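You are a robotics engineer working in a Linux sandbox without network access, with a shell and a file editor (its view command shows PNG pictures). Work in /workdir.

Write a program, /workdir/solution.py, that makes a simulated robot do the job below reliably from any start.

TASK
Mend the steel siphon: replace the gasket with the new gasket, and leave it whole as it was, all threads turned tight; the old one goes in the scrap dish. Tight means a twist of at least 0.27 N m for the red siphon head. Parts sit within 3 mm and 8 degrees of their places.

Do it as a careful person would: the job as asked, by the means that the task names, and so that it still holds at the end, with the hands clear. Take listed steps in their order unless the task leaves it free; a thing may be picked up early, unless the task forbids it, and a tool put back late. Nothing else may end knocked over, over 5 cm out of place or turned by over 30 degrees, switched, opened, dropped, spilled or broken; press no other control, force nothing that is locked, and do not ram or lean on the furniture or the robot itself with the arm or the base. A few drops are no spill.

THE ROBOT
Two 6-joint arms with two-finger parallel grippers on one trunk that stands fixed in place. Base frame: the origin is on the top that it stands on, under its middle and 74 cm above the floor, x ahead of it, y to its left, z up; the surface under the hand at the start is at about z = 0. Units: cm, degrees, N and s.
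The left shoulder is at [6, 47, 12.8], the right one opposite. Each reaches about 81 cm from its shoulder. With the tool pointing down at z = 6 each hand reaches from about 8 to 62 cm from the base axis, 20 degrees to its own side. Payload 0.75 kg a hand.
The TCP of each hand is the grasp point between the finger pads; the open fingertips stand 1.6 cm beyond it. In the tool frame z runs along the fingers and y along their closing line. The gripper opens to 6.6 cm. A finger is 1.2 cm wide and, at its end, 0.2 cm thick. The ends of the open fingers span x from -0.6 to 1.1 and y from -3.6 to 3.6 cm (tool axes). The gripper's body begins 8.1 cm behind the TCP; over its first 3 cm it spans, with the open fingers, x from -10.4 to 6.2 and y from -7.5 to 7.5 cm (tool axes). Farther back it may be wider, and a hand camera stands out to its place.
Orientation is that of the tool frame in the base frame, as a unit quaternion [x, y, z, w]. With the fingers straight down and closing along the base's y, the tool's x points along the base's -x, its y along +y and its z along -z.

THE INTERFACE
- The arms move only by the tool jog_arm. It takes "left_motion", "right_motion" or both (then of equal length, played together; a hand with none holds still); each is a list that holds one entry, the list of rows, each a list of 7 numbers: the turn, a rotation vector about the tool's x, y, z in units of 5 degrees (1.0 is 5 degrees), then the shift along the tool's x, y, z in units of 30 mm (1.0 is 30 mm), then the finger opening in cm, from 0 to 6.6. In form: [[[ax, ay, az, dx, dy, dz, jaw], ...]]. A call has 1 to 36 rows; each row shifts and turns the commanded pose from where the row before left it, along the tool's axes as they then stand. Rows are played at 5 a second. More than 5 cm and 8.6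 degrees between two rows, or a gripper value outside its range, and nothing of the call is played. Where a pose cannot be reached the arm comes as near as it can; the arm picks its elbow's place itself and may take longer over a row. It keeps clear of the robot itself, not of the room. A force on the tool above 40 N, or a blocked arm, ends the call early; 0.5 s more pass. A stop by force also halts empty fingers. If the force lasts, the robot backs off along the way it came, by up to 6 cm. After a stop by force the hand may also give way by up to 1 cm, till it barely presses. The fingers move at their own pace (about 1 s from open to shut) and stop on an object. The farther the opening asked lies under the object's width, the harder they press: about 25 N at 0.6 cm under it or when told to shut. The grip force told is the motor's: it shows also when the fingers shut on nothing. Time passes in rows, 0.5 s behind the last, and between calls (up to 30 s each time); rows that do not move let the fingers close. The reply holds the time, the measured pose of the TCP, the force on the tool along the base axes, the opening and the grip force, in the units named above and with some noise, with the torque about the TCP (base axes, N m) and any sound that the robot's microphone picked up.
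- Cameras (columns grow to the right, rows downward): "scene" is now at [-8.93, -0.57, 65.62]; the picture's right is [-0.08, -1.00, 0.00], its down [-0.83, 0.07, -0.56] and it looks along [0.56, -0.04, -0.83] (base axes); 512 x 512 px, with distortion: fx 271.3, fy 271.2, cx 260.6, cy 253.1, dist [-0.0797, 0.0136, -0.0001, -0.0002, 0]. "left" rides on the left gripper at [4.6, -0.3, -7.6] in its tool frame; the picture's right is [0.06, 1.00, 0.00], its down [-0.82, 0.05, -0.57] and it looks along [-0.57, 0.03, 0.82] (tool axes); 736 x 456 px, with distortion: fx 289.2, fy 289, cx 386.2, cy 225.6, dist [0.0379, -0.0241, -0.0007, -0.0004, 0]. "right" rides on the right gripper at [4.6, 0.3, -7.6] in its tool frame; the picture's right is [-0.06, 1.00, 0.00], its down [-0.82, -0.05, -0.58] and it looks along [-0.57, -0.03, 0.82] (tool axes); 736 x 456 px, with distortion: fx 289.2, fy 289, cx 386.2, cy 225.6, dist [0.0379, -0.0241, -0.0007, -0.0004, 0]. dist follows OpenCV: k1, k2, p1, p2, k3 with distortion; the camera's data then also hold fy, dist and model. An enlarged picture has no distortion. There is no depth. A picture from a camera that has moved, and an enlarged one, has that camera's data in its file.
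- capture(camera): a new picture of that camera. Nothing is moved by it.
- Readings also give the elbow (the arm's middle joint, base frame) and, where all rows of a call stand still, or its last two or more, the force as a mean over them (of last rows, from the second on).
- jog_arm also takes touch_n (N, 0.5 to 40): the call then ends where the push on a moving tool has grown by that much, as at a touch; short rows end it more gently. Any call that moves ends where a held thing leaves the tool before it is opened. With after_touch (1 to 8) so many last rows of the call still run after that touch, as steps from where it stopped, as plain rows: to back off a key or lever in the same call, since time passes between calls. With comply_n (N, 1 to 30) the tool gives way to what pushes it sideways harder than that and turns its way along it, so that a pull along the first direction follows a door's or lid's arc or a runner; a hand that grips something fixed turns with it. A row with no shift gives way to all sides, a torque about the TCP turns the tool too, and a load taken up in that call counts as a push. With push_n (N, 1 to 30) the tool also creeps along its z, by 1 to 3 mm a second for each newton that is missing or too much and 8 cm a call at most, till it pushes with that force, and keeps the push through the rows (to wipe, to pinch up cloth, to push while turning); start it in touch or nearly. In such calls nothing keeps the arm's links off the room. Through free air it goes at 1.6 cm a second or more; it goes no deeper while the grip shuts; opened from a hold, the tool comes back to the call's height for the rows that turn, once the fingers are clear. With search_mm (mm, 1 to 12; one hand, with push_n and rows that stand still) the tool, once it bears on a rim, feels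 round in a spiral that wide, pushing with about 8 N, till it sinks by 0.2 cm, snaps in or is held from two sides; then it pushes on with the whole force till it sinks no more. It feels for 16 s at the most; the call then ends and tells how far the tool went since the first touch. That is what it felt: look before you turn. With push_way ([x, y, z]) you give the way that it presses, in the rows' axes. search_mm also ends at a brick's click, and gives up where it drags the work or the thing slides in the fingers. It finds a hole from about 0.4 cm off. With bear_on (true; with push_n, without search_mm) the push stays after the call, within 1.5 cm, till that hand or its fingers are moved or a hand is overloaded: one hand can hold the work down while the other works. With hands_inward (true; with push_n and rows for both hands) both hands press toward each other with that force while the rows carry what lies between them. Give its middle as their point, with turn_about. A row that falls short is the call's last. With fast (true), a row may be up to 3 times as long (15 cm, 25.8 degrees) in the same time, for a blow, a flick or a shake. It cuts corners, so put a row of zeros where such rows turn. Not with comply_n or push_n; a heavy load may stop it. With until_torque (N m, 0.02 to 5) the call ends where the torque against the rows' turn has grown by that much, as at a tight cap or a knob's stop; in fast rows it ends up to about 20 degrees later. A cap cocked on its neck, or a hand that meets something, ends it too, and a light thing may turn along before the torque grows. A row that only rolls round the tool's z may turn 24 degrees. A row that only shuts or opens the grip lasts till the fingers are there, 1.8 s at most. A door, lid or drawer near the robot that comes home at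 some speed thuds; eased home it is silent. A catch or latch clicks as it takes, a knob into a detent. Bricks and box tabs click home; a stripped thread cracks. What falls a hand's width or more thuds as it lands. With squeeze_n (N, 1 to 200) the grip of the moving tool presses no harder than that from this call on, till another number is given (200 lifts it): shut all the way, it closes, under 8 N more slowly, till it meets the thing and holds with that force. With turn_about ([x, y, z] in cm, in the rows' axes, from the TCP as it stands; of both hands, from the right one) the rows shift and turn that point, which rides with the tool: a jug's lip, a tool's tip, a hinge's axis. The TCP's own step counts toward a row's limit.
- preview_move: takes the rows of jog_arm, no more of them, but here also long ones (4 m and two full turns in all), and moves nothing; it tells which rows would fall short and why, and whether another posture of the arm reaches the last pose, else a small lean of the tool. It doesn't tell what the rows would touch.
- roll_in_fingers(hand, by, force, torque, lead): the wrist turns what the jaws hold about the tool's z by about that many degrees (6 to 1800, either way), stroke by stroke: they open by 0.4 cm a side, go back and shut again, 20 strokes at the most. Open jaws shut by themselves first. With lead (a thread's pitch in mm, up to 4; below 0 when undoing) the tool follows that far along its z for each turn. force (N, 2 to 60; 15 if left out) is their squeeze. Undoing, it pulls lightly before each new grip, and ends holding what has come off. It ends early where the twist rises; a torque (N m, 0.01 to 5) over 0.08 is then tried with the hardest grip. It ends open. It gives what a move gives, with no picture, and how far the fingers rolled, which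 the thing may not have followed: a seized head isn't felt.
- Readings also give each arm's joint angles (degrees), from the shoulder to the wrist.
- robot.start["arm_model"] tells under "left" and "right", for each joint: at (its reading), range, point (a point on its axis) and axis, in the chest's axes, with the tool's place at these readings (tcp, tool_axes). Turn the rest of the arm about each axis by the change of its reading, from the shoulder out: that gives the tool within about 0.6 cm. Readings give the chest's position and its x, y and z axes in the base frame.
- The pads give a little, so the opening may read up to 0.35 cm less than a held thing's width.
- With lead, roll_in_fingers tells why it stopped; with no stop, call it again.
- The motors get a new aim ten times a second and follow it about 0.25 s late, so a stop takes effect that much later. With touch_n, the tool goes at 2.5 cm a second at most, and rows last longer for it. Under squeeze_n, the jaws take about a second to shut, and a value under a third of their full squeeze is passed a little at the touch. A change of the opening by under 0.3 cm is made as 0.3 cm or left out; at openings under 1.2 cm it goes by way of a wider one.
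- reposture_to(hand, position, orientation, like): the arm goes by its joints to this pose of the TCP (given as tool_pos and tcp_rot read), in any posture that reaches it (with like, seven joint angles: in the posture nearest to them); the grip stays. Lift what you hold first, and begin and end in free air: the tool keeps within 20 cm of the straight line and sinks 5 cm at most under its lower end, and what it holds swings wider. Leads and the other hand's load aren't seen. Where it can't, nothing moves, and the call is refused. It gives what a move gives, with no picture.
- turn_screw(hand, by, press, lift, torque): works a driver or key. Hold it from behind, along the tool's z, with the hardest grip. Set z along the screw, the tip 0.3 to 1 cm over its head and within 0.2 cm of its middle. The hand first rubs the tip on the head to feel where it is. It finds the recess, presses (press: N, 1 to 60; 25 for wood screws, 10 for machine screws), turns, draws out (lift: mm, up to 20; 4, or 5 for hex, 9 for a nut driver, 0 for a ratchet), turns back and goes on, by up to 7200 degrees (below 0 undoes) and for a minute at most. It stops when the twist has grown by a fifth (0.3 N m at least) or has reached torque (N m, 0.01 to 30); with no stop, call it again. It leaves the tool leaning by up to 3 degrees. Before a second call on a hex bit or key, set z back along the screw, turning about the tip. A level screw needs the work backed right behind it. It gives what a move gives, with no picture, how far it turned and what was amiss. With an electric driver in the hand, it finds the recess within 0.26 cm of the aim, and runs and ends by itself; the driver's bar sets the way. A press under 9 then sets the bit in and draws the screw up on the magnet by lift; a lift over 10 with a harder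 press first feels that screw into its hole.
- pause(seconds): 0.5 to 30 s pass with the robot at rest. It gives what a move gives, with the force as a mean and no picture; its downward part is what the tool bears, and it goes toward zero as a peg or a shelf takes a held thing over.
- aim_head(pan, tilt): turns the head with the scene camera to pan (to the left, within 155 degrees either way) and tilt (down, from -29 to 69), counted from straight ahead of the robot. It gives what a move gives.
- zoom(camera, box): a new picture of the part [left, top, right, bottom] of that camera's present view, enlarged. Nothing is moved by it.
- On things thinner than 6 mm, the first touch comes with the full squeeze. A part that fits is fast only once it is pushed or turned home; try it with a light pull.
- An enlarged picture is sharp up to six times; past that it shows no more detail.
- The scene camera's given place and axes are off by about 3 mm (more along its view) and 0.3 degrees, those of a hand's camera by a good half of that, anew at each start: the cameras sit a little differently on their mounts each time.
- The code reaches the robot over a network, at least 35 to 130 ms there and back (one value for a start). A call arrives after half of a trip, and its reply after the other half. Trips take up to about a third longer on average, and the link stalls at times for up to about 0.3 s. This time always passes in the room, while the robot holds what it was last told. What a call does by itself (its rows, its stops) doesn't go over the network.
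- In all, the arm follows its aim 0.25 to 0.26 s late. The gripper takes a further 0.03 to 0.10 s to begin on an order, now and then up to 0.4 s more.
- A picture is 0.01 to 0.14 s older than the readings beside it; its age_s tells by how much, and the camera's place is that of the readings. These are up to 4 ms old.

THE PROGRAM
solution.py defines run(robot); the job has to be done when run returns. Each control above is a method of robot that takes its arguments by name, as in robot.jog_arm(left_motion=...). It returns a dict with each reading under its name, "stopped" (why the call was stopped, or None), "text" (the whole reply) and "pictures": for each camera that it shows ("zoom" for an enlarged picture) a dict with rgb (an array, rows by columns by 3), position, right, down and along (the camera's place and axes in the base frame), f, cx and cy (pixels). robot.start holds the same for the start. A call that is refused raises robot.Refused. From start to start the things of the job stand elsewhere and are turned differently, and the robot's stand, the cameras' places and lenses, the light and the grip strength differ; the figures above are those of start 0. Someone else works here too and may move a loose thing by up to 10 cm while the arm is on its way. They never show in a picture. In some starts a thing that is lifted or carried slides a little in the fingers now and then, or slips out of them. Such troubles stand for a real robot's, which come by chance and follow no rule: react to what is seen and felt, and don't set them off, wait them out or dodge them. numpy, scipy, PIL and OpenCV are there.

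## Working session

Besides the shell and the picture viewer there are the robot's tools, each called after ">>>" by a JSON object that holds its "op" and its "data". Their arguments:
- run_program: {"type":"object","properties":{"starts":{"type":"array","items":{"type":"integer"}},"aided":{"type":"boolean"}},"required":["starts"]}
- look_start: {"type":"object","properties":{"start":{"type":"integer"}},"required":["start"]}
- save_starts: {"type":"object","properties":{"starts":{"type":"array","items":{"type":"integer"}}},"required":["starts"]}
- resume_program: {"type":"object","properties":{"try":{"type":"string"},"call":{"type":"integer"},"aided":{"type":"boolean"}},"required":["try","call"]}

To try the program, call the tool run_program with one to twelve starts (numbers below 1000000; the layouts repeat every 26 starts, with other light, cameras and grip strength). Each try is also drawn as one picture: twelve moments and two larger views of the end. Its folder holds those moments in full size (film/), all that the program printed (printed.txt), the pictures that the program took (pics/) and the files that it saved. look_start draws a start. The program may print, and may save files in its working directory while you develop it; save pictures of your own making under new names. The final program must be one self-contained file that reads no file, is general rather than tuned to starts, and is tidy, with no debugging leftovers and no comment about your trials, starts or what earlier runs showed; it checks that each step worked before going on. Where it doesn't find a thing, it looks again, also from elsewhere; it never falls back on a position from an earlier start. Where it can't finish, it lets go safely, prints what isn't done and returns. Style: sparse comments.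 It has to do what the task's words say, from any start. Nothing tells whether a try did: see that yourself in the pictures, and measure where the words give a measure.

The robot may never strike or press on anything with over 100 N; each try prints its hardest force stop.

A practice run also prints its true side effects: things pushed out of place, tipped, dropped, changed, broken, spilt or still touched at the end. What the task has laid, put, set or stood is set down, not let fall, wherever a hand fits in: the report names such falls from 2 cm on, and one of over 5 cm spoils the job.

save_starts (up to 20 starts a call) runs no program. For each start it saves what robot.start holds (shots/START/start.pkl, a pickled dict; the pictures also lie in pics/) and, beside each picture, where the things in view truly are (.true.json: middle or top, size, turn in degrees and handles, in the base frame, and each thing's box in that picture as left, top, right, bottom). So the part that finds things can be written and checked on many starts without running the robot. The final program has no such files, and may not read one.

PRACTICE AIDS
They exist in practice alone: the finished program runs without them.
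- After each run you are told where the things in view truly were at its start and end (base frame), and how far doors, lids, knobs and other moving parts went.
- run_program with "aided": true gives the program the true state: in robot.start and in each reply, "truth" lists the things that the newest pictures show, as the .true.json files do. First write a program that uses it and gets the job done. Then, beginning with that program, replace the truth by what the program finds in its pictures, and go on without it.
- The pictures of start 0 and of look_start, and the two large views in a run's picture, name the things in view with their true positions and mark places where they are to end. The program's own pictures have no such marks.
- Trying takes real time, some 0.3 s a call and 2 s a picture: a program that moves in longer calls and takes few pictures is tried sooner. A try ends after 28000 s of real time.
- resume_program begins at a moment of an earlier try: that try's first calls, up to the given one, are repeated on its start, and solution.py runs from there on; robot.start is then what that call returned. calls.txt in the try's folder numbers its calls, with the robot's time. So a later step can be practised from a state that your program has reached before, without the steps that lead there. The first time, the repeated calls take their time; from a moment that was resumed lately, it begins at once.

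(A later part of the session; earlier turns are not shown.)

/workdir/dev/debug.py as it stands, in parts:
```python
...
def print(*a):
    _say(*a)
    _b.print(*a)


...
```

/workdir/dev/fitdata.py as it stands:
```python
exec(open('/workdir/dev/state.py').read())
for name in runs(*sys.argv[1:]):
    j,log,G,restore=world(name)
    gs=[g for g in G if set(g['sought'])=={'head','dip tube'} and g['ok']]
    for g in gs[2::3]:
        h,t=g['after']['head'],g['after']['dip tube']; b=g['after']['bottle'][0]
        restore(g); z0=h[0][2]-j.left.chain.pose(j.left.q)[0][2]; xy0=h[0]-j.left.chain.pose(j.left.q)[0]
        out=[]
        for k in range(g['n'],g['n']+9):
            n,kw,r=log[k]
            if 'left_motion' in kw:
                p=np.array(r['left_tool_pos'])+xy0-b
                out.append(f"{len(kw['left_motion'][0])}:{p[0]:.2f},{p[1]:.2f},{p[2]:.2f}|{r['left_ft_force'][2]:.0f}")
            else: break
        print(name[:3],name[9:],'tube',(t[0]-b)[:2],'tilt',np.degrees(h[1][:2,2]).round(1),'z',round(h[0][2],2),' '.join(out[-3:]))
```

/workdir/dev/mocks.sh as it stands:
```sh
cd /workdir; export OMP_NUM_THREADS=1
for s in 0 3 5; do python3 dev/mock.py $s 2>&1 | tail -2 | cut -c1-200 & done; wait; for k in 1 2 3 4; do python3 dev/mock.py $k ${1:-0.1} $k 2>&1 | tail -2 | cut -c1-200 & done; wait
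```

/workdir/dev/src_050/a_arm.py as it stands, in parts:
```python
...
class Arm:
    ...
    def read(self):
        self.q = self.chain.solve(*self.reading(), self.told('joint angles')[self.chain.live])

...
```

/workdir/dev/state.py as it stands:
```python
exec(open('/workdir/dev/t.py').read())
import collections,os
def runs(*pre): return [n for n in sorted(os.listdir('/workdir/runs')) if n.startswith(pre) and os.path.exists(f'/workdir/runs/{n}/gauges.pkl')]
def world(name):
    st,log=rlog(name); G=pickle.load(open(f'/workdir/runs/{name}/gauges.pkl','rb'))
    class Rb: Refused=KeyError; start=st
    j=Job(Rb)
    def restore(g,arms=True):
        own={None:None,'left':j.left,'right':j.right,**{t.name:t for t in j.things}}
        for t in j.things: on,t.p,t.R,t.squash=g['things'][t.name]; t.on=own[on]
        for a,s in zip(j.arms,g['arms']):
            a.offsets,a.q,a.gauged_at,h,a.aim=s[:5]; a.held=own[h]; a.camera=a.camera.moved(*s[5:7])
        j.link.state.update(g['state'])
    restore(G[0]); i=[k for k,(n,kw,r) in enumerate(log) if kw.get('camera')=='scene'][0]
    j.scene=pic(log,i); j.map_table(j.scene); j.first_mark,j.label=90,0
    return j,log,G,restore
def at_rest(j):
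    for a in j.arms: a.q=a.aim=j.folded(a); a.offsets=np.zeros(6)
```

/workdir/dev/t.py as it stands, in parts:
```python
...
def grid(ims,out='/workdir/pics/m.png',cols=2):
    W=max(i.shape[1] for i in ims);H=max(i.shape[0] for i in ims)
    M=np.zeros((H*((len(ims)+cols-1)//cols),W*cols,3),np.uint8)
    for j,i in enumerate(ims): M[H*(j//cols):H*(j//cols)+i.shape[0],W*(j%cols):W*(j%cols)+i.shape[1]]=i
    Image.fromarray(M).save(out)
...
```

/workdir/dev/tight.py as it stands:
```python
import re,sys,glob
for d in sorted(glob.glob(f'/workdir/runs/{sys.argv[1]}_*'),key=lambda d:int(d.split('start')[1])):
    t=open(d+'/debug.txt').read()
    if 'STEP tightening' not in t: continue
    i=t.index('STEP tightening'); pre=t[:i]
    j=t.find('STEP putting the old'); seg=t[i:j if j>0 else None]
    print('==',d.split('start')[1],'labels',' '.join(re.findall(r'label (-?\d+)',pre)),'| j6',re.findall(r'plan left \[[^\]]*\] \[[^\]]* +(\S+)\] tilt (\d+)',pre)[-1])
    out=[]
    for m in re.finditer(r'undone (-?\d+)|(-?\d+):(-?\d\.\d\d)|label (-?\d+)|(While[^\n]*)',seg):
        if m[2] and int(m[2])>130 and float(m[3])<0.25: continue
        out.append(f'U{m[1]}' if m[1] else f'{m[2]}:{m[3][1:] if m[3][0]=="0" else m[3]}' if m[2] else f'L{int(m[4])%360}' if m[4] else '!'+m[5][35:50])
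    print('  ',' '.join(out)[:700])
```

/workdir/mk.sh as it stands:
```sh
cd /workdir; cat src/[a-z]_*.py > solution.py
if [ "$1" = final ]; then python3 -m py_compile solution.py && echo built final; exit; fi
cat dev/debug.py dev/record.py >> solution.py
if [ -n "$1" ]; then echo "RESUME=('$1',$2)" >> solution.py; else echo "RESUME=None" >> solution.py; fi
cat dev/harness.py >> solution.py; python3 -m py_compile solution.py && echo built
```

```bash
cd /workdir; export OMP_NUM_THREADS=1; python3 dev/fitdata.py 051 2>&1 | cut -c1-200; grep -h "stir\|sunk" runs/051_*/debug.txt | cut -c1-160; python3 dev/tight.py 051 | cut -c1-200
```

```text
051 142 tube [0.02 0.01] tilt [ 0.4 -0.3] z 21.21 5:0.06,0.05,19.33|7 32:0.04,0.06,18.76|-2 4:0.04,0.06,18.50|5
051 145 tube [-0.02  0.1 ] tilt [ 0.3 -0.1] z 21.27 32:-0.17,0.14,18.68|2 4:-0.20,0.15,18.31|1 2:-0.22,0.18,18.20|9
051 148 tube [-0.03  0.08] tilt [-0.2  0.1] z 21.39 5:-0.15,0.12,18.72|4 4:-0.14,0.11,18.29|4 2:-0.21,0.14,18.16|6
051 149 tube [-0.02  0.04] tilt [-0.7  0.1] z 21.64 32:0.10,-0.00,19.51|4 5:0.09,0.02,19.21|6 32:0.03,0.12,19.09|6
051 152 tube [ 0.02 -0.02] tilt [ 0. -0.] z 21.46 5:0.03,-0.12,18.62|2 4:0.08,-0.09,18.38|4 2:0.11,-0.09,18.37|13
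051 153 tube [-0.03  0.11] tilt [0.4 0.3] z 21.4 5:-0.03,0.09,19.26|9 32:-0.11,0.12,18.62|-1 4:-0.07,0.10,18.18|4
051 154 tube [-0.08 -0.11] tilt [-0.  -0.4] z 21.26 5:-0.15,-0.20,19.14|7 32:-0.18,-0.19,18.68|1 4:-0.16,-0.13,18.31|5
051 155 tube [-0.04 -0.07] tilt [0.3 0.1] z 21.4 5:-0.15,-0.08,18.97|2 4:-0.17,-0.11,18.37|2 2:-0.17,-0.01,18.08|12
051 156 tube [-0.    0.12] tilt [-0.2 -0.2] z 21.45 5:-0.01,0.08,19.21|6 32:-0.02,0.02,18.67|0 4:-0.05,0.00,18.19|3
051 158 tube [0.05 0.06] tilt [ 0.2 -0.3] z 21.41 32:-0.06,-0.07,19.63|4 5:-0.04,-0.03,19.28|6 32:-0.11,0.05,18.66|-4
051 159 tube [-0.02 -0.06] tilt [0.2 0. ] z 21.28 32:-0.20,-0.05,19.55|-1 5:-0.19,-0.08,19.29|6 32:-0.18,0.01,18.66|-4
stir[0.35 z35.0 0.25>-0.12] 409 gauge 0.74 bottle[-.12 .16 0 0 0 0] right[-.07 .01 -.09 .31 .52 -.15] dip[.01 .01 -.11 0 0 0]
stir[0.3 z21.6 0.51>-0.06] sunk [ 0.04  0.2  18.13] [ 3.2 -6.8 10.9]
stir[0.3 z22.3 0.27>-0.16] stir[0.3 z21.4 0.53>-0.11] sunk [-0.2   0.17 18.21] [ 0.2 -0.4  8.6]
sunk [-0.2   0.14 18.16] [ 0.8 -3.7  6. ]
stir[0.3 z22.6 0.46>-0.17] stir[0.3 z21.7 0.41>0.29] sunk [-0.07  0.2  18.02] [ 0.1 -4.7  7.7]
stir[0.35 z34.7 0.14>-0.22] 412 gauge 0.68 bottle[.11 -.03 0 0 0 0] right[.07 -.02 -.08 -.28 .38 .09] dip[.01 0 .13 0 0 0]
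sunk [ 0.11 -0.14 18.37] [ 5.4 -9.  12.9]
stir[0.35 z34.8 0.29>0.01] 384 gauge 0.89 bottle[-.05 .05 0 0 0 0] right[-.10 .06 -.06 1.00 .13 -.56] dip[-.01 .02 .05 0 0 0]
stir[0.3 z21.6 0.46>-0.18] sunk [-0.04  0.13 18.16] [ 2.7 -4.6 14.1]
stir[0.35 z34.7 0.43>-0.12] 399 gauge 0.71 bottle[-.09 -.09 0 0 0 0] right[.06 .21 -.10 .19 .03 -.05] dip[-.07 -.03 -.15 0 0 0]
stir[0.3 z21.4 0.34>-0.11] sunk [-0.24 -0.09 18.11] [ 0.6 -3.  10.6]
stir[0.35 z34.7 0.31>-0.09] 404 gauge 0.78 bottle[.02 .12 0 0 0 0] right[-.06 .22 .16 .42 -.09 -.76] dip[-.07 -.02 -.14 0 0 0]
sunk [-0.16  0.   18.08] [ 1.  -3.1 12.5]
stir[0.3 z21.6 0.40>-0.14] sunk [-0.08  0.   18.17] [ 4.  -8.8 13.3]
stir[0.3 z22.7 0.34>-0.07] stir[0.3 z21.8 0.48>-0.15] sunk [-0.08  0.12 18.1 ] [ 1.6 -2.9  9.4]
stir[0.35 z34.8 0.72>-0.08] 380 gauge 0.79 bottle[-.05 -.02 0 0 0 0] right[.04 .17 -.01 -.64 .19 .32] dip[-.04 -.01 .02 0 0 0]
stir[0.3 z22.6 0.35>-0.15] stir[0.3 z21.7 0.49>-0.14] sunk [-0.1   0.05 18.21] [ 2.3 -4.9 13. ]
== 142 labels -181 -180 -180 -179 -181 -180 -180 -181 -169 | j6 ('-4.', '0')
   L192 U980 L192 U807 L192 U627 L192 U447 L190 U268 88:.12 L191 U87 35:.19 29:.14 23:.19 17:.31 13:.36 9:.44 5:.57 1:.63 -3:.66 L189 U-1
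== 145 labels -182 -180 -180 -180 -179 -180 -180 -180 -177 | j6 ('2.', '0')
   L182 U1002 L182 U824 L182 U644 L182 U463 L182 U283 103:.15 L182 U103 38:.19 32:.16 26:.17 20:.27 14:.36 10:.46 6:.56 2:.56 -2:.65 -6:.66 L182 U-3
== 148 labels 180 180 180 180 181 181 181 181 181 | j6 ('-2.', '0')
   L180 U996 L181 U817 L180 U637 L178 U459 L177 U280 100:.11 L178 U99 35:.19 29:.16 23:.19 17:.36 13:.37 9:.46 5:.55 1:.49 -3:.51 L176 U7 L176 U7 1:.60 -3:.61 -7:.65 L176 U-1
== 149 labels -181 -180 -180 -179 -179 -179 -179 -180 -174 | j6 ('0.', '0')
   L186 U1000 L187 U821 L184 U644 L183 U464 L184 U284 104:.10 L184 U103 38:.15 32:.17 26:.14 20:.23 14:.31 10:.40 6:.50 2:.44 -2:.40 -6:.54 -10:.65 L182 U4
== 152 labels -181 -180 -180 -179 -176 -175 -175 -176 -175 | j6 ('4.', '0')
   L185 U1000 L186 U819 L186 U639 L185 U460 L185 U280 100:.14 L185 U100 35:.16 29:.15 23:.25 17:.38 13:.43 9:.50 5:.56 1:.61 -3:.67 L184 U-1
== 153 labels -182 -181 -180 -181 -180 -181 -181 -181 -178 | j6 ('-6.', '0')
   L180 U1001 L179 U820 L179 U641 L179 U460 L179 U281 100:.17 L180 U99 35:.14 29:.15 23:.29 19:.36 15:.43 11:.52 7:.57 3:.40 -1:.55 -5:.63 L178 U6 L178 U6 0:.62 -4:.44 -8:.57 -12:.80 L176 U3
== 154 labels -181 -181 -181 -181 -180 -181 -180 -179 -180 | j6 ('-6.', '0')
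   L178 U1003 L179 U821 L179 U642 L179 U461 L177 U283 103:.16 L177 U102 37:.15 31:.12 25:.24 19:.40 15:.43 11:.52 7:.57 3:.51 -1:.53 L178 U8 L177 U9 3:.40 -1:.45 -5:.58 -9:.60 -13:.82 L177 U2
== 155 labels -181 -181 -181 -180 -181 -180 -180 -180 -182 | j6 ('-6.', '0')
   L177 U1002 L178 U823 L178 U643 L178 U463 L178 U283 102:.11 L177 U104 39:.14 33:.15 27:.15 21:.25 15:.40 11:.48 7:.54 3:.62 -1:.61 L178 U-1
== 156 labels -180 -181 -180 -180 -180 -180 -180 -180 -179 -168 | j6 ('4.', '0')
   L193 U994 L192 U815 L191 U635 L192 U455 L191 U275 95:.15 L190 U96 35:.15 29:.14 23:.17 17:.33 13:.39 9:.46 5:.54 1:.59 -3:.59 L190 U-3
== 158 labels -181 -181 -182 -181 -181 -180 -181 -180 -177 | j6 ('-4.', '0')
   L182 U1002 L183 U830 L182 U650 L182 U471 L182 U290 110:.14 L182 U111 46:.12 35:.14 29:.13 23:.19 17:.31 13:.36 9:.41 5:.22 -1:.43 -5:.53 -9:.48 -13:.61 -17:.62 L181 U0
== 159 labels -182 -182 -181 -180 -180 -179 -179 -179 -181 | j6 ('-7.', '0')
   L178 U991 L177 U823 L177 U643 L176 U464 L177 U284 103:.16 L177 U103 38:.16 32:.20 26:.19 20:.24 14:.33 10:.42 6:.48 2:.55 -2:.62 -6:.32 -10:.60 L177 U-0
```

```bash
cd /workdir; grep -n -B3 -A6 "swung" runs/051_start149/debug.txt | cut -c1-230; grep -n -B2 -A3 "swung" runs/050_start149/debug.txt | cut -c1-230
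```

```text
57-271 plan left [ 29.81 -13.16   2.35] [68. 56. 41. -0. 63. -7.] tilt 20 0.1s
58-271 plan right [ 30.29 -13.34   2.35] [ 54.  21. 102.   0.  57.  24.] tilt 0 0.4s
59-277 gauge* 0.89 bottle[.30 -.20 0 0 0 0] left[.07 -.04 -.04 .23 .02 -.34] old[-.03 .02 .26 -.76 -6.00 0]
60:While taking the old gasket out: the old gasket has swung in the fingers.
61-281 STEP taking the old gasket out 410 22:56:25
62-282 plan left [13.17  5.42  2.55] [ 82.  25.  96.  -3.  65. -37.] tilt 6 0.1s
63-282 noplan right [13.83  6.    2.35]
64-282 plan left [13.84  9.93  2.55] [ 77.  18. 106.   3.  61.  15.] tilt 6 0.1s
65-282 noplan right [13.83 10.5   2.35]
66-282 plan left [16.17  2.43  2.55] [ 79.  31.  86.  -4.  69. -40.] tilt 6 0.1s
57-276 plan right [ 30.29 -13.34   2.35] [ 54.  21. 102.   0.  57.  24.] tilt 0 0.3s
58-284 gauge* 0.89 bottle[.31 -.15 0 0 0 0] left[.10 -.08 -.08 .23 -.10 -.58] old[.08 .02 .32 -.84 -5.65 0]
59:While taking the old gasket out: the old gasket has swung in the fingers.
60-288 STEP taking the old gasket out 417 22:05:17
61-289 plan left [13.17  5.38  2.53] [ 81.  25.  95.  -3.  65. -37.] tilt 6 0.1s
62-289 noplan right [13.83  6.    2.35]
```

```bash
cd /workdir; export OMP_NUM_THREADS=1; ./mk.sh final; python3 dev/tidy.py; timeout 500 bash dev/mocks.sh 0.1 2>&1 | tail -14 | cut -c1-120; cp solution.py dev/final_052.py; rm -rf dev/src_052; cp -r src dev/src_052; md5sum solution.py; wc -l solution.py
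```

```text
built final
once: ['run']
lines 1852 longest 130 long []
suspect: []
prints: ["print(f'While {name}: {miss}.')", "print('Not done:', ', '.join(name for name, _ in steps[done:]) + '.')", "print('The gasket is replaced, the head is tight and the old gasket is in the dish.')"]
comments:
   # N m per degree of each joint
   # degrees that each joint's reading may be off
   # Weights of red, green and blue that make each material bright; at a border the earlier material is sought.
   # A grey gasket looks like its own shadow, but for its dark bore.
   # A finger in the tool's frame, with its pad at y = 0, and the blocks of the gripper's body.
   # heights on the bottle
   # degrees of the bottle's girth
   # degrees from upright at which the head can rest
   # cm a turn, and degrees from tight to free
   # degrees from upright at which it rests, and is carried
   # how far a thing on the table may be from where it was seen
   # forearm roll and wrist bend for a level hand with its camera on top
   # these are more easily mistaken
   # held aslant, the head swings low
   # Rows cannot take the wrist through its straight posture.
   # the place on the pads that takes a gasket's flange
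   # heights of the grips on the head, for turning and for carrying
   # N m beyond the drag of the free thread; a weak grip slips between the two
   # the ways in which the head may move in the fingers
   # degrees from plumb of a hand that takes a fallen head to stand it up
   # the opening (cm) and the squeeze (N) for a gasket
   # how the tight head is turned against the bottle's label
   # Taking and setting down
   # Only one way round lets the wrist set the head on the bottle as it stood.
   # The thread
   # An off-centre grip rocks the bottle; it shows in how far half a turn pushes the hand aside.
   # A grasp that has failed once is taken anew at a freer place.
   # makes way for the right hand, whose camera watches the fit
   # The dip tube, with its valve and spring
   # The gaskets
   # The gasket is worked out with a pull that stays under the bottle's weight.
   # Trouble
The gasket is replaced, the head is tight and the old gasket is in the dish.
clock 649 jogs 361 [None, None]
The gasket is replaced, the head is tight and the old gasket is in the dish.
clock 663 jogs 363 [None, None]
The gasket is replaced, the head is tight and the old gasket is in the dish.
clock 656 jogs 360 [None, None]
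The gasket is replaced, the head is tight and the old gasket is in the dish.
clock 770 jogs 427 [None, None]
The gasket is replaced, the head is tight and the old gasket is in the dish.
clock 812 jogs 442 [None, None]
The gasket is replaced, the head is tight and the old gasket is in the dish.
clock 950 jogs 516 [None, None]
Not done: finding the parts, taking the head off, lifting the dip tube out, taking the old gasket out, fitting the new g
clock 266 jogs 180 [None, None]
cfee0633df7477dc9823583f9313ee93  solution.py
1851 solution.py
```

>>> {"op": "run_program", "data": {"starts": [183,160,161,162,163,164,165,166,167,168,169,170]}}

```text
start 183: the program ran to its end; ended at 971 s after 685 calls; force stops 0; side effects: none; picture: runs/052_start183/film.png
truly, at the start (base frame, cm): new gasket middle [6.2, 17.7, 0.8], turned 121.0 degrees; red siphon head middle [25.6, 4.5, 21.1], turned -90.0 degrees; scrap dish top [14.2, -13.2, 0.4], turned -84.0 degrees; steel siphon bottle middle [25.6, 5.0, 9.3], turned -90.0 degrees; tube stand middle [30.6, 25.0, 3.8], turned -90.0 degrees; leaflet middle [50.8, 39.6, 13.3], turned -83.0 degrees
truly, at the end (base frame, cm): red siphon head middle [25.7, 4.4, 21.1], turned -89.0 degrees; gasket middle [14.1, -13.4, 1.2], turned -22.0 degrees; scrap dish top [14.2, -13.2, 0.4], turned -84.0 degrees; leaflet middle [50.8, 39.6, 13.3], turned -83.0 degrees; tube stand middle [30.6, 25.0, 3.8], turned -90.0 degrees
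The gasket is replaced, the head is tight and the old gasket is in the dish.

start 160: the program ran to its end; ended at 950 s after 691 calls; force stops 0; side effects: none; picture: runs/052_start160/film.png
truly, at the start (base frame, cm): new gasket middle [29.9, 18.2, 0.8], turned -175.0 degrees; red siphon head middle [20.6, 9.5, 21.1], turned -90.0 degrees; scrap dish top [20.6, -22.8, 0.4], turned -107.0 degrees; steel siphon bottle middle [20.6, 10.0, 9.3], turned -90.0 degrees; tube stand middle [25.6, 30.0, 3.8], turned -90.0 degrees; leaflet middle [46.7, 43.7, 13.3], turned -92.0 degrees; scrap dish middle [20.6, -22.8, 1.3], turned -107.0 degrees
truly, at the end (base frame, cm): red siphon head middle [20.9, 10.0, 21.1], turned -80.0 degrees; gasket middle [20.6, -22.6, 1.2], turned 18.0 degrees; scrap dish top [20.6, -22.7, 0.4], turned -107.0 degrees; leaflet middle [46.7, 43.7, 13.3], turned -92.0 degrees; tube stand middle [25.6, 30.0, 3.8], turned -90.0 degrees; scrap dish middle [20.6, -22.7, 1.3], turned -107.0 degrees
The gasket is replaced, the head is tight and the old gasket is in the dish.

start 161: the program ran to its end; ended at 1043 s after 727 calls; force stops 0; side effects: none; picture: runs/052_start161/film.png
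truly, at the start (base frame, cm): new gasket middle [9.5, 18.8, 0.8], turned 98.0 degrees; red siphon head middle [20.6, 9.5, 21.1], turned -90.0 degrees; scrap dish top [16.2, -15.1, 0.4], turned -66.0 degrees; tube stand middle [25.6, 30.0, 3.8], turned -90.0 degrees; leaflet middle [42.3, 50.6, 13.3], turned -90.0 degrees; steel siphon bottle middle [20.6, 10.0, 9.3], turned -90.0 degrees
truly, at the end (base frame, cm): red siphon head middle [20.5, 9.6, 21.1], turned -87.0 degrees; gasket middle [16.3, -15.0, 1.2], turned -163.0 degrees; scrap dish top [16.3, -14.9, 0.4], turned -66.0 degrees; leaflet middle [42.3, 50.6, 13.3], turned -90.0 degrees; tube stand middle [25.6, 30.0, 3.8], turned -90.0 degrees
While putting the head on: the head slipped out of the left hand.
The gasket is replaced, the head is tight and the old gasket is in the dish.

start 162: the program ran to its end; ended at 960 s after 668 calls; force stops 0; side effects: none; picture: runs/052_start162/film.png
truly, at the start (base frame, cm): new gasket middle [10.8, 1.3, 0.8], turned 77.0 degrees; red siphon head middle [20.6, -0.5, 21.1], turned -90.0 degrees; scrap dish top [0.1, -16.2, 0.4], turned -92.0 degrees; steel siphon bottle middle [20.6, 0.0, 9.3], turned -90.0 degrees; leaflet middle [45.3, 31.0, 13.3], turned -100.0 degrees; tube stand middle [25.6, 20.0, 3.8], turned -90.0 degrees; scrap dish middle [0.1, -16.2, 1.3], turned -92.0 degrees
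truly, at the end (base frame, cm): red siphon head middle [20.4, -0.4, 21.1], turned -86.0 degrees; gasket middle [0.0, -16.6, 1.2], turned -133.0 degrees; scrap dish top [0.1, -16.2, 0.4], turned -92.0 degrees; leaflet middle [45.3, 31.0, 13.3], turned -100.0 degrees; tube stand middle [25.6, 20.0, 3.8], turned -90.0 degrees
While fitting the new gasket: the new gasket did not show as expected.
The gasket is replaced, the head is tight and the old gasket is in the dish.

start 163: the program ran to its end; ended at 961 s after 699 calls; force stops 0; side effects: none; picture: runs/052_start163/film.png
truly, at the start (base frame, cm): new gasket middle [21.5, 21.3, 0.8], turned 50.0 degrees; red siphon head middle [25.6, 9.5, 21.1], turned -90.0 degrees; scrap dish top [22.3, -11.4, 0.4], turned -124.0 degrees; steel siphon bottle middle [25.6, 10.0, 9.3], turned -90.0 degrees; tube stand middle [30.6, 30.0, 3.8], turned -90.0 degrees; leaflet middle [49.4, 49.3, 13.3], turned -86.0 degrees
truly, at the end (base frame, cm): red siphon head middle [25.8, 9.4, 21.1], turned -80.0 degrees; gasket middle [22.3, -11.4, 1.2], turned -61.0 degrees; scrap dish top [22.3, -11.4, 0.4], turned -124.0 degrees; leaflet middle [49.4, 49.3, 13.3], turned -86.0 degrees; tube stand middle [30.6, 30.0, 3.8], turned -90.0 degrees
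The gasket is replaced, the head is tight and the old gasket is in the dish.

start 164: the program ran to its end; ended at 933 s after 690 calls; force stops 0; side effects: none; picture: runs/052_start164/film.png
truly, at the start (base frame, cm): new gasket middle [24.8, 36.4, 0.8], turned -150.0 degrees; red siphon head middle [25.6, 4.5, 21.1], turned -90.0 degrees; scrap dish top [21.3, -14.0, 0.4], turned -71.0 degrees; tube stand middle [30.6, 25.0, 3.8], turned -90.0 degrees; steel siphon bottle middle [25.6, 5.0, 9.3], turned -90.0 degrees; leaflet middle [50.9, 40.4, 13.3], turned -81.0 degrees
truly, at the end (base frame, cm): red siphon head middle [25.6, 4.6, 21.1], turned -87.0 degrees; gasket middle [21.2, -13.8, 1.2], turned 135.0 degrees; scrap dish top [21.3, -14.0, 0.4], turned -71.0 degrees; leaflet middle [50.9, 40.4, 13.3], turned -81.0 degrees; tube stand middle [30.6, 25.0, 3.8], turned -90.0 degrees
The gasket is replaced, the head is tight and the old gasket is in the dish.

start 165: the program ran to its end; ended at 962 s after 632 calls; force stops 0; side effects: none; picture: runs/052_start165/film.png
truly, at the start (base frame, cm): new gasket middle [14.3, 20.9, 0.8], turned 16.0 degrees; red siphon head middle [30.6, 9.5, 21.1], turned -90.0 degrees; scrap dish top [11.9, -12.7, 0.4], turned -76.0 degrees; steel siphon bottle middle [30.6, 10.0, 9.3], turned -90.0 degrees; tube stand middle [35.6, 30.0, 3.8], turned -90.0 degrees
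truly, at the end (base frame, cm): red siphon head middle [30.4, 9.7, 21.1], turned -93.0 degrees; gasket middle [12.0, -12.9, 1.2], turned 29.0 degrees; scrap dish top [11.9, -12.6, 0.4], turned -76.0 degrees; leaflet middle [54.7, 48.6, 13.3], turned -83.0 degrees; tube stand middle [35.6, 30.0, 3.8], turned -90.0 degrees
The gasket is replaced, the head is tight and the old gasket is in the dish.

start 166: the program ran to its end; ended at 922 s after 664 calls; force stops 0; side effects: none; picture: runs/052_start166/film.png
truly, at the start (base frame, cm): new gasket middle [10.0, 25.7, 0.8], turned 48.0 degrees; red siphon head middle [30.6, 9.5, 21.1], turned -90.0 degrees; scrap dish top [23.2, -5.6, 0.4], turned -74.0 degrees; tube stand middle [35.6, 30.0, 3.8], turned -90.0 degrees; steel siphon bottle middle [30.6, 10.0, 9.3], turned -90.0 degrees; leaflet middle [55.4, 46.6, 13.3], turned -96.0 degrees
truly, at the end (base frame, cm): red siphon head middle [30.6, 9.6, 21.1], turned -82.0 degrees; gasket middle [23.0, -5.7, 1.2], turned -71.0 degrees; scrap dish top [23.2, -5.6, 0.4], turned -74.0 degrees; leaflet middle [55.4, 46.6, 13.3], turned -96.0 degrees; tube stand middle [35.6, 30.0, 3.8], turned -90.0 degrees
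The gasket is replaced, the head is tight and the old gasket is in the dish.

start 167: the program ran to its end; ended at 1022 s after 708 calls; force stops 0; side effects: none; picture: runs/052_start167/film.png
truly, at the start (base frame, cm): new gasket middle [14.1, 22.3, 0.8], turned 47.0 degrees; red siphon head middle [30.6, 9.5, 21.1], turned -90.0 degrees; scrap dish top [26.3, -6.2, 0.4], turned -109.0 degrees; tube stand middle [35.6, 30.0, 3.8], turned -90.0 degrees; steel siphon bottle middle [30.6, 10.0, 9.3], turned -90.0 degrees; leaflet middle [54.6, 51.5, 13.3], turned -91.0 degrees
truly, at the end (base frame, cm): red siphon head middle [30.5, 9.5, 21.1], turned -89.0 degrees; gasket middle [26.3, -6.5, 1.2], turned -130.0 degrees; scrap dish top [26.4, -6.2, 0.4], turned -109.0 degrees; leaflet middle [54.6, 51.5, 13.3], turned -91.0 degrees; tube stand middle [35.6, 30.0, 3.8], turned -90.0 degrees
While putting the dip tube back: the dip tube missed the hole.
While putting the old gasket in the dish: the old gasket did not show as expected.
The gasket is replaced, the head is tight and the old gasket is in the dish.

start 168: the program ran to its end; ended at 1067 s after 745 calls; force stops 0; side effects: none; picture: runs/052_start168/film.png
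truly, at the start (base frame, cm): new gasket middle [18.8, 15.5, 0.8], turned -143.0 degrees; red siphon head middle [20.6, 4.5, 21.1], turned -90.0 degrees; scrap dish top [7.0, -21.4, 0.4], turned -102.0 degrees; tube stand middle [25.6, 25.0, 3.8], turned -90.0 degrees; steel siphon bottle middle [20.6, 5.0, 9.3], turned -90.0 degrees; leaflet middle [43.2, 38.6, 13.3], turned -85.0 degrees
truly, at the end (base frame, cm): red siphon head middle [20.4, 4.6, 21.1], turned -93.0 degrees; gasket middle [7.3, -21.9, 1.2], turned 12.0 degrees; scrap dish top [7.0, -21.4, 0.4], turned -102.0 degrees; leaflet middle [43.2, 38.6, 13.3], turned -85.0 degrees; tube stand middle [25.6, 25.0, 3.8], turned -90.0 degrees
While putting the old gasket in the dish: the old gasket did not show as expected.
The gasket is replaced, the head is tight and the old gasket is in the dish.

start 169: the program ran to its end; ended at 1175 s after 787 calls; force stops 0; side effects: none; picture: runs/052_start169/film.png
truly, at the start (base frame, cm): new gasket middle [20.0, 22.1, 0.8], turned 65.0 degrees; red siphon head middle [30.6, 9.5, 21.1], turned -90.0 degrees; scrap dish top [18.8, -10.5, 0.4], turned -99.0 degrees; steel siphon bottle middle [30.6, 10.0, 9.3], turned -90.0 degrees; tube stand middle [35.6, 30.0, 3.8], turned -90.0 degrees; leaflet middle [57.7, 38.5, 13.3], turned -83.0 degrees
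truly, at the end (base frame, cm): red siphon head middle [30.6, 9.3, 21.1], turned -96.0 degrees; gasket middle [18.8, -10.6, 1.2], turned -165.0 degrees; scrap dish top [18.8, -10.5, 0.4], turned -99.0 degrees; tube stand middle [35.6, 30.0, 3.8], turned -90.0 degrees; leaflet middle [57.7, 38.5, 13.3], turned -83.0 degrees
While putting the head on: the head did not show as expected.
While putting the head on: the head and the dip tube did not show as expected.
The gasket is replaced, the head is tight and the old gasket is in the dish.

start 170: the program ran to its end; ended at 1001 s after 699 calls; force stops 0; side effects: none; picture: runs/052_start170/film.png
truly, at the start (base frame, cm): new gasket middle [14.8, 25.0, 0.8], turned 5.0 degrees; red siphon head middle [20.6, 4.5, 21.1], turned -90.0 degrees; scrap dish top [17.2, -14.3, 0.4], turned -78.0 degrees; leaflet middle [44.4, 33.8, 13.3], turned -96.0 degrees; tube stand middle [25.6, 25.0, 3.8], turned -90.0 degrees; steel siphon bottle middle [20.6, 5.0, 9.3], turned -90.0 degrees
truly, at the end (base frame, cm): red siphon head middle [20.8, 4.7, 21.1], turned -81.0 degrees; gasket middle [17.3, -14.0, 1.2], turned -148.0 degrees; scrap dish top [17.2, -14.2, 0.4], turned -78.0 degrees; leaflet middle [44.4, 33.8, 13.3], turned -96.0 degrees; tube stand middle [25.6, 25.0, 3.8], turned -90.0 degrees
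While putting the head on: the head slipped out of the left hand.
The gasket is replaced, the head is tight and the old gasket is in the dish.
```

View /workdir/runs/052_start161/film.png

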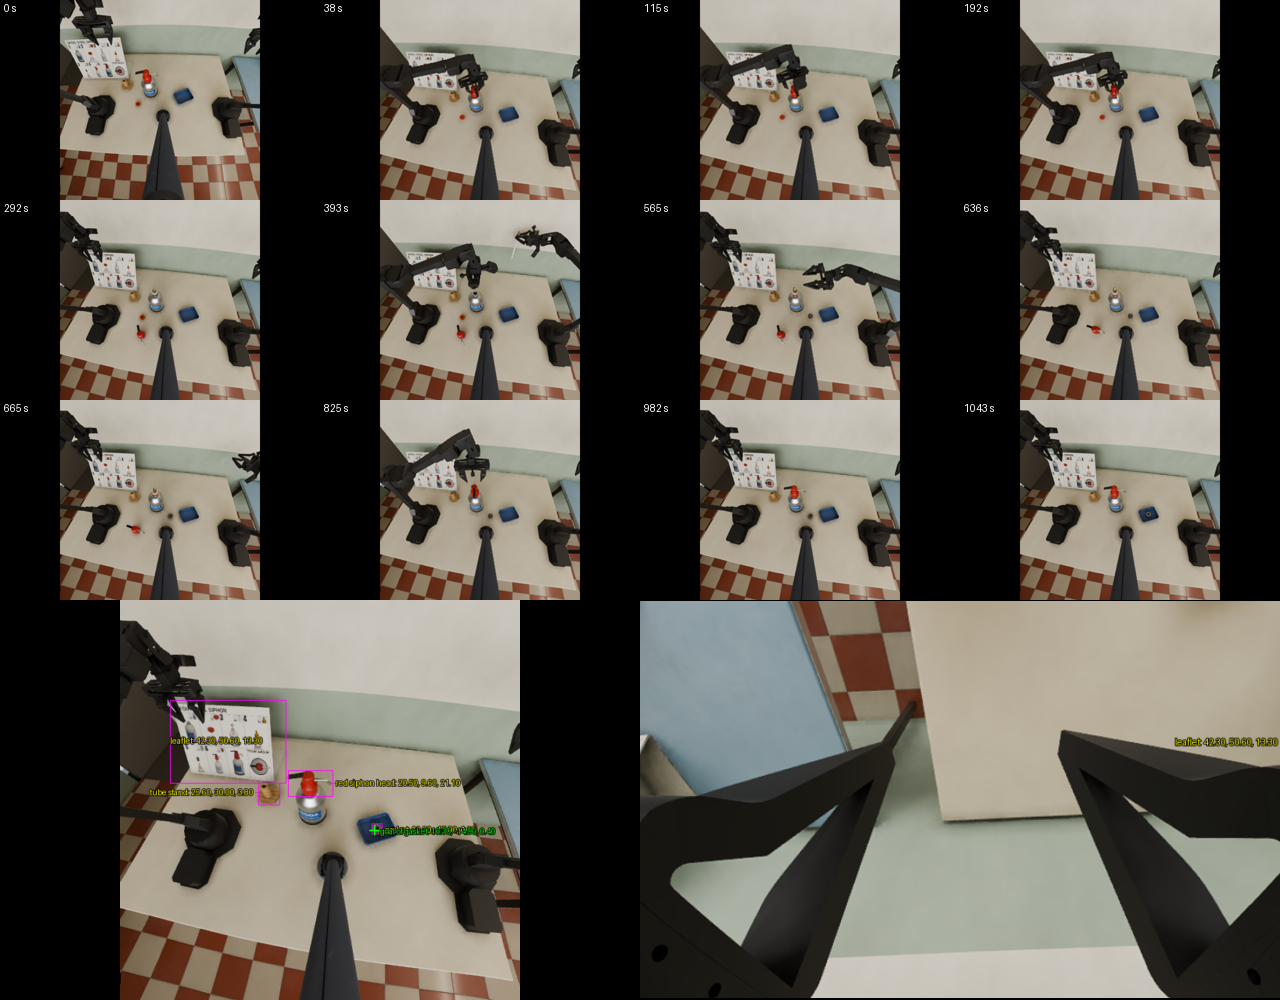

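```bash
cd /workdir; ls runs/052_start161 runs/052_start161/pics | head -20; head -5 runs/052_start161/calls.txt | cut -c1-300; grep -n -i "left the\|stopp\|thud" runs/052_start1{61,70,69,67}/calls.txt | cut -c1-260; cat dev/clean_tight.py
```

```text
runs/052_start161:
calls.txt
film
film.png
pics
printed.txt
solution.py

runs/052_start161/pics:
000_left.json
000_left.png
000_right.json
000_right.png
000_scene.json
000_scene.png
002_left.json
002_left.png
004_right.json
004_right.png
010_scene.json
1 0.8 s reposture_to
2 0.9 s capture
3 1.7 s reposture_to
4 1.8 s capture
5 2.6 s jog_arm
exec(open('/workdir/dev/t.py').read())
# start: (bottle x, y, true head yaw at the end)
T={118:(20.6,5,-92),119:(25.6,10,-90),120:(25.6,10,-89),121:(20.6,10,-103),122:(20.6,0,-93),123:(30.6,5,-74),124:(20.6,10,-92),125:(25.6,5,-79),126:(25.6,5,-90),127:(20.6,10,-86),128:(20.6,10,-84),129:(20.6,10,-77)}
S=pickle.load(open('/workdir/shots/0/start.pkl','rb'))
class Rb: Refused=KeyError; start=S
ims=[]
for s,(x,y,yaw) in T.items():
    fs=sorted(glob.glob(f'/workdir/runs/046_start{s}/pics/*.png'))
    zs=[f for a,f in zip(fs,fs[1:]) if a.endswith('_left.png') and f.endswith('_zoom.png')]
    last_left=max(f for f in fs if f.endswith('_left.png'))
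    out=[]
    for f in (zs[0],zs[-1]):
        j=Job(Rb)
        for a in j.arms: a.q=a.aim=j.folded(a)
        j.bottle.put(None,[x,y,0]); v=load(f); j.overview=lambda *a,v=v: copy(v)
        try: out.append(j.label_heading()%360)
        except Miss: out.append(np.nan)
    print(s,'label %.0f -> %.0f'%tuple(out),'head %+d'%(yaw+90),'short of the first tight angle by %+.0f deg'%((yaw+90)-(out[1]-out[0])))
```

```bash
cd /workdir; export OMP_NUM_THREADS=1; sed -e 's/^T=.*/T={183:(25.6,5,-89),160:(20.6,10,-80),161:(20.6,10,-87),162:(20.6,0,-86),163:(25.6,10,-80),164:(25.6,5,-87),165:(30.6,10,-93),166:(30.6,10,-82),167:(30.6,10,-89),168:(20.6,5,-93),169:(30.6,10,-96),170:(20.6,5,-81)}/' -e 's/046_/052_/' dev/clean_tight.py > /tmp/ct.py; python3 /tmp/ct.py; for s in 162 167 168 169 170; do echo "== $s"; grep -n reposture runs/052_start$s/calls.txt | cut -d: -f2 | tr '\n' ';'; echo; done
```

```text
183 label 180 -> 180 head +1 short of the first tight angle by +1 deg
160 label 177 -> 184 head +10 short of the first tight angle by +3 deg
161 label 177 -> 177 head +3 short of the first tight angle by +3 deg
162 label 180 -> 183 head +4 short of the first tight angle by +1 deg
163 label 179 -> 191 head +10 short of the first tight angle by -2 deg
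164 label 179 -> 178 head +3 short of the first tight angle by +4 deg
165 label 180 -> 179 head -3 short of the first tight angle by -2 deg
166 label 181 -> 187 head +8 short of the first tight angle by +1 deg
167 label 180 -> 179 head +1 short of the first tight angle by +2 deg
168 label 180 -> 178 head -3 short of the first tight angle by -1 deg
169 label 180 -> 177 head -6 short of the first tight angle by -3 deg
170 label 180 -> 190 head +9 short of the first tight angle by -2 deg
== 162
1 0.8 s reposture_to;3 1.7 s reposture_to;202 289.1 s reposture_to;293 423.8 s reposture_to;295 425.3 s reposture_to;473 678.0 s reposture_to;
== 167
1 0.8 s reposture_to;3 1.8 s reposture_to;194 292.2 s reposture_to;356 506.5 s reposture_to;358 508.2 s reposture_to;464 668.0 s reposture_to;655 938.0 s reposture_to;659 947.0 s reposture_to;
== 168
1 0.8 s reposture_to;3 1.8 s reposture_to;201 299.5 s reposture_to;487 699.9 s reposture_to;689 979.5 s reposture_to;693 987.7 s reposture_to;
== 169
1 0.8 s reposture_to;3 1.7 s reposture_to;194 280.3 s reposture_to;418 566.5 s reposture_to;420 568.0 s reposture_to;426 577.6 s reposture_to;433 591.1 s reposture_to;441 612.5 s reposture_to;465 659.1 s reposture_to;495 764.1 s reposture_to;497 766.2 s reposture_to;500 772.4 s reposture_to;529 815.6 s reposture_to;597 900.3 s reposture_to;
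== 170
1 0.8 s reposture_to;3 1.9 s reposture_to;202 301.6 s reposture_to;419 588.0 s reposture_to;421 589.7 s reposture_to;427 599.8 s reposture_to;437 631.4 s reposture_to;508 719.5 s reposture_to;
```

View /workdir/runs/052_start169/film.png

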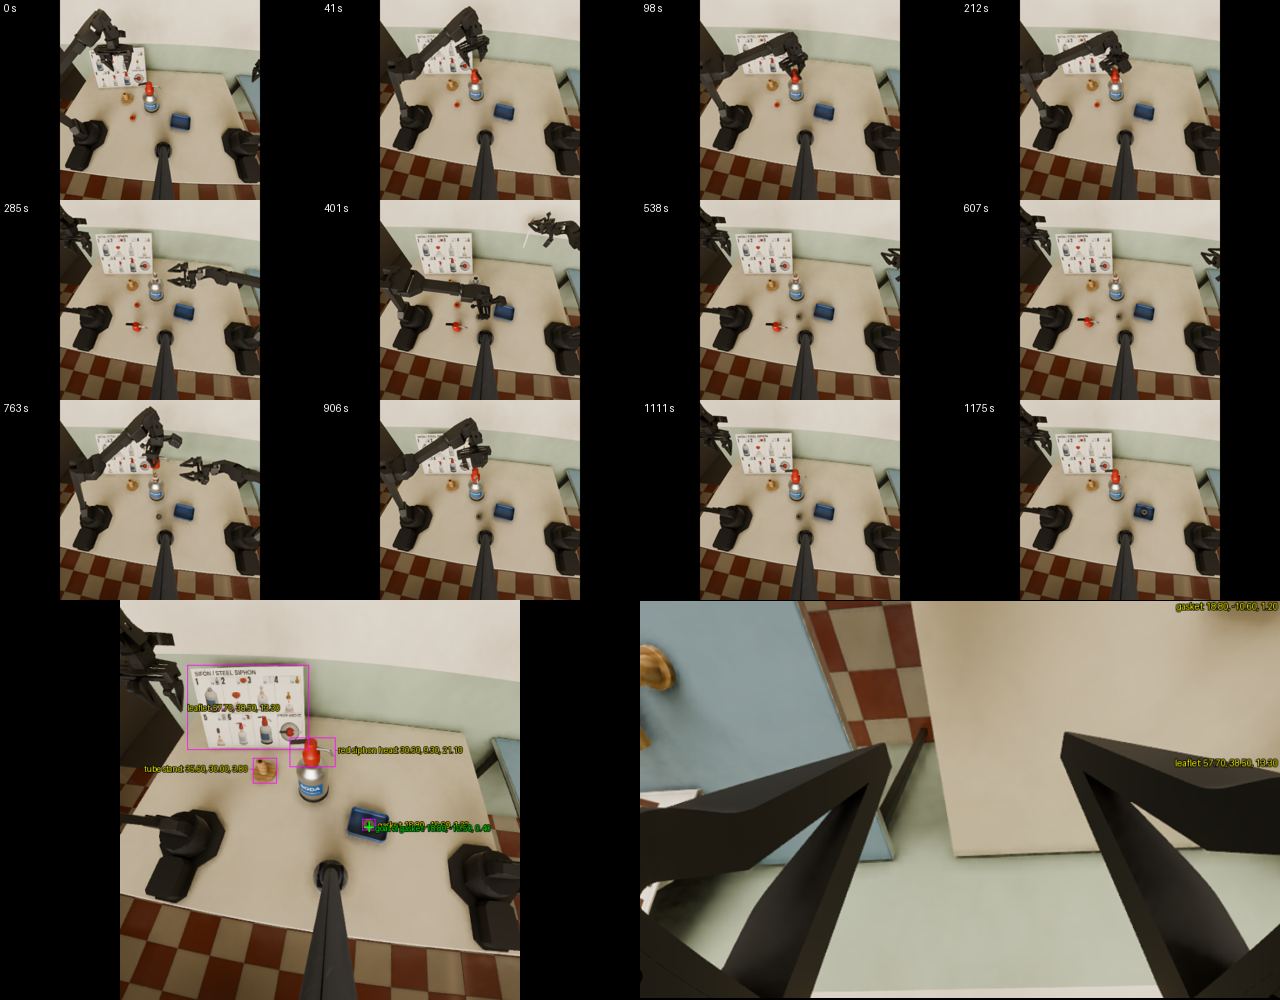

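```bash
cd /workdir; export OMP_NUM_THREADS=1; for a in "162 280 300" "167 640 662" "168 675 696" "169 486 497"; do set -- $a; echo "== $1"; ls runs/052_start$1/pics/*.png | awk -F/ -v a=$2 -v b=$3 '{n=$NF+0; if(n>=a&&n<=b) printf "%s ",$NF}'; echo; done
```

```text
== 162
285_zoom.png 287_scene.png 295_left.png 296_zoom.png 
== 167
649_left.png 650_zoom.png 657_left.png 658_zoom.png 
== 168
690_left.png 691_zoom.png 
== 169
492_left.png 494_left.png 
```

```bash
cd /workdir; export OMP_NUM_THREADS=1; for a in "162 275 300" "167 636 662" "168 672 696" "169 476 500"; do set -- $a; echo "== $1"; awk -v a=$2 -v b=$3 '$1>=a&&$1<=b{printf "%s:%s ",$1,substr($4,1,4)}' runs/052_start$1/calls.txt; echo;  ls runs/052_start$1/pics/*.png | awk -F/ -v a=$2 -v b=$3 '{n=$NF+0; if(n>=a-25&&n<=b+10) printf "%s ",$NF}'; echo; done
```

```text
== 162
275:jog_ 276:capt 277:jog_ 278:jog_ 279:jog_ 280:jog_ 281:jog_ 282:jog_ 283:capt 284:jog_ 285:jog_ 286:jog_ 287:jog_ 288:jog_ 289:capt 290:jog_ 291:jog_ 292:jog_ 293:repo 294:jog_ 295:repo 296:jog_ 297:jog_ 298:jog_ 299:capt 300:capt 
250_scene.png 251_zoom.png 257_left.png 263_left.png 285_zoom.png 287_scene.png 295_left.png 296_zoom.png 309_scene.png 
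== 167
636:jog_ 637:jog_ 638:jog_ 639:capt 640:capt 641:capt 642:jog_ 643:jog_ 644:jog_ 645:jog_ 646:jog_ 647:capt 648:jog_ 649:jog_ 650:jog_ 651:jog_ 652:jog_ 653:capt 654:jog_ 655:repo 656:jog_ 657:jog_ 658:jog_ 659:repo 660:jog_ 661:jog_ 662:jog_ 
621_left.png 622_zoom.png 649_left.png 650_zoom.png 657_left.png 658_zoom.png 
== 168
672:capt 673:zoom 674:jog_ 675:jog_ 676:jog_ 677:capt 678:capt 679:capt 680:jog_ 681:jog_ 682:jog_ 683:jog_ 684:jog_ 685:jog_ 686:jog_ 687:capt 688:jog_ 689:repo 690:jog_ 691:jog_ 692:jog_ 693:repo 694:jog_ 695:jog_ 696:jog_ 
660_left.png 661_zoom.png 690_left.png 691_zoom.png 698_left.png 699_zoom.png 
== 169
476:zoom 477:zoom 478:jog_ 479:jog_ 480:jog_ 481:jog_ 482:jog_ 483:capt 484:zoom 485:zoom 486:jog_ 487:jog_ 488:jog_ 489:jog_ 490:jog_ 491:capt 492:zoom 493:zoom 494:jog_ 495:repo 496:jog_ 497:repo 498:jog_ 499:jog_ 500:repo 
455_left.png 476_scene.png 477_zoom.png 478_scene.png 485_scene.png 492_left.png 494_left.png 
```

```bash
cd /workdir; export OMP_NUM_THREADS=1; cat > /tmp/m.py <<'EOF'
import glob,sys
for s,a,b in ((162,270,302),(167,630,675),(168,665,705),(169,476,500)):
    calls=[l.split() for l in open(f'/workdir/runs/052_start{s}/calls.txt')]
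    pc=[int(c[0]) for c in calls if c[3] in('capture','zoom')]
    fs=sorted(glob.glob(f'/workdir/runs/052_start{s}/pics/*.png'))[3:]
    print(s,len(pc),len(fs),[(c,f.split('/')[-1]) for c,f in zip(pc,fs) if a<=c<=b], fs[-1].split('/')[-1],pc[-1])
EOF
python3 /tmp/m.py
```

```text
162 99 99 [(276, '309_scene.png'), (283, '316_left.png'), (289, '323_left.png'), (299, '333_scene.png'), (300, '334_scene.png')] 715_zoom.png 668
167 113 113 [(634, '681_left.png'), (635, '682_zoom.png'), (639, '686_scene.png'), (640, '687_scene.png'), (641, '688_scene.png'), (647, '694_right.png'), (653, '700_right.png'), (663, '710_scene.png'), (664, '711_scene.png'), (665, '712_scene.png'), (666, '713_scene.png'), (671, '718_right.png')] 756_zoom.png 708
168 106 106 [(672, '721_left.png'), (673, '722_zoom.png'), (677, '726_scene.png'), (678, '727_scene.png'), (679, '728_scene.png'), (687, '736_right.png'), (697, '746_scene.png'), (698, '747_scene.png'), (699, '748_scene.png'), (700, '749_scene.png')] 795_zoom.png 745
169 123 123 [(476, '517_zoom.png'), (477, '518_zoom.png'), (483, '525_left.png'), (484, '526_zoom.png'), (485, '527_zoom.png'), (491, '533_left.png'), (492, '534_zoom.png'), (493, '535_zoom.png')] 835_zoom.png 787
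```

```bash
cd /workdir; export OMP_NUM_THREADS=1; cat > /tmp/m.py <<'EOF'
exec(open('/workdir/dev/t.py').read())
F=['162/pics/309_scene','162/pics/323_left','162/pics/334_scene','167/pics/688_scene','167/pics/700_right','167/pics/711_scene','168/pics/728_scene','168/pics/736_right','168/pics/747_scene','169/pics/533_left','169/pics/534_zoom','169/pics/535_zoom']
ims=[]
for f in F:
    im=np.array(Image.open(f'/workdir/runs/052_start{f}.png').convert('RGB'))
    if 'scene' in f: im=im[130:380,110:410]
    h=330; im=cv2.resize(im,(int(im.shape[1]*h/im.shape[0]),h)); cv2.putText(im,f.replace('/pics/',' '),(4,14),0,0.45,(0,255,255),1); ims.append(im)
grid(ims,cols=3)
EOF
python3 /tmp/m.py
```

```text
(no output)
```

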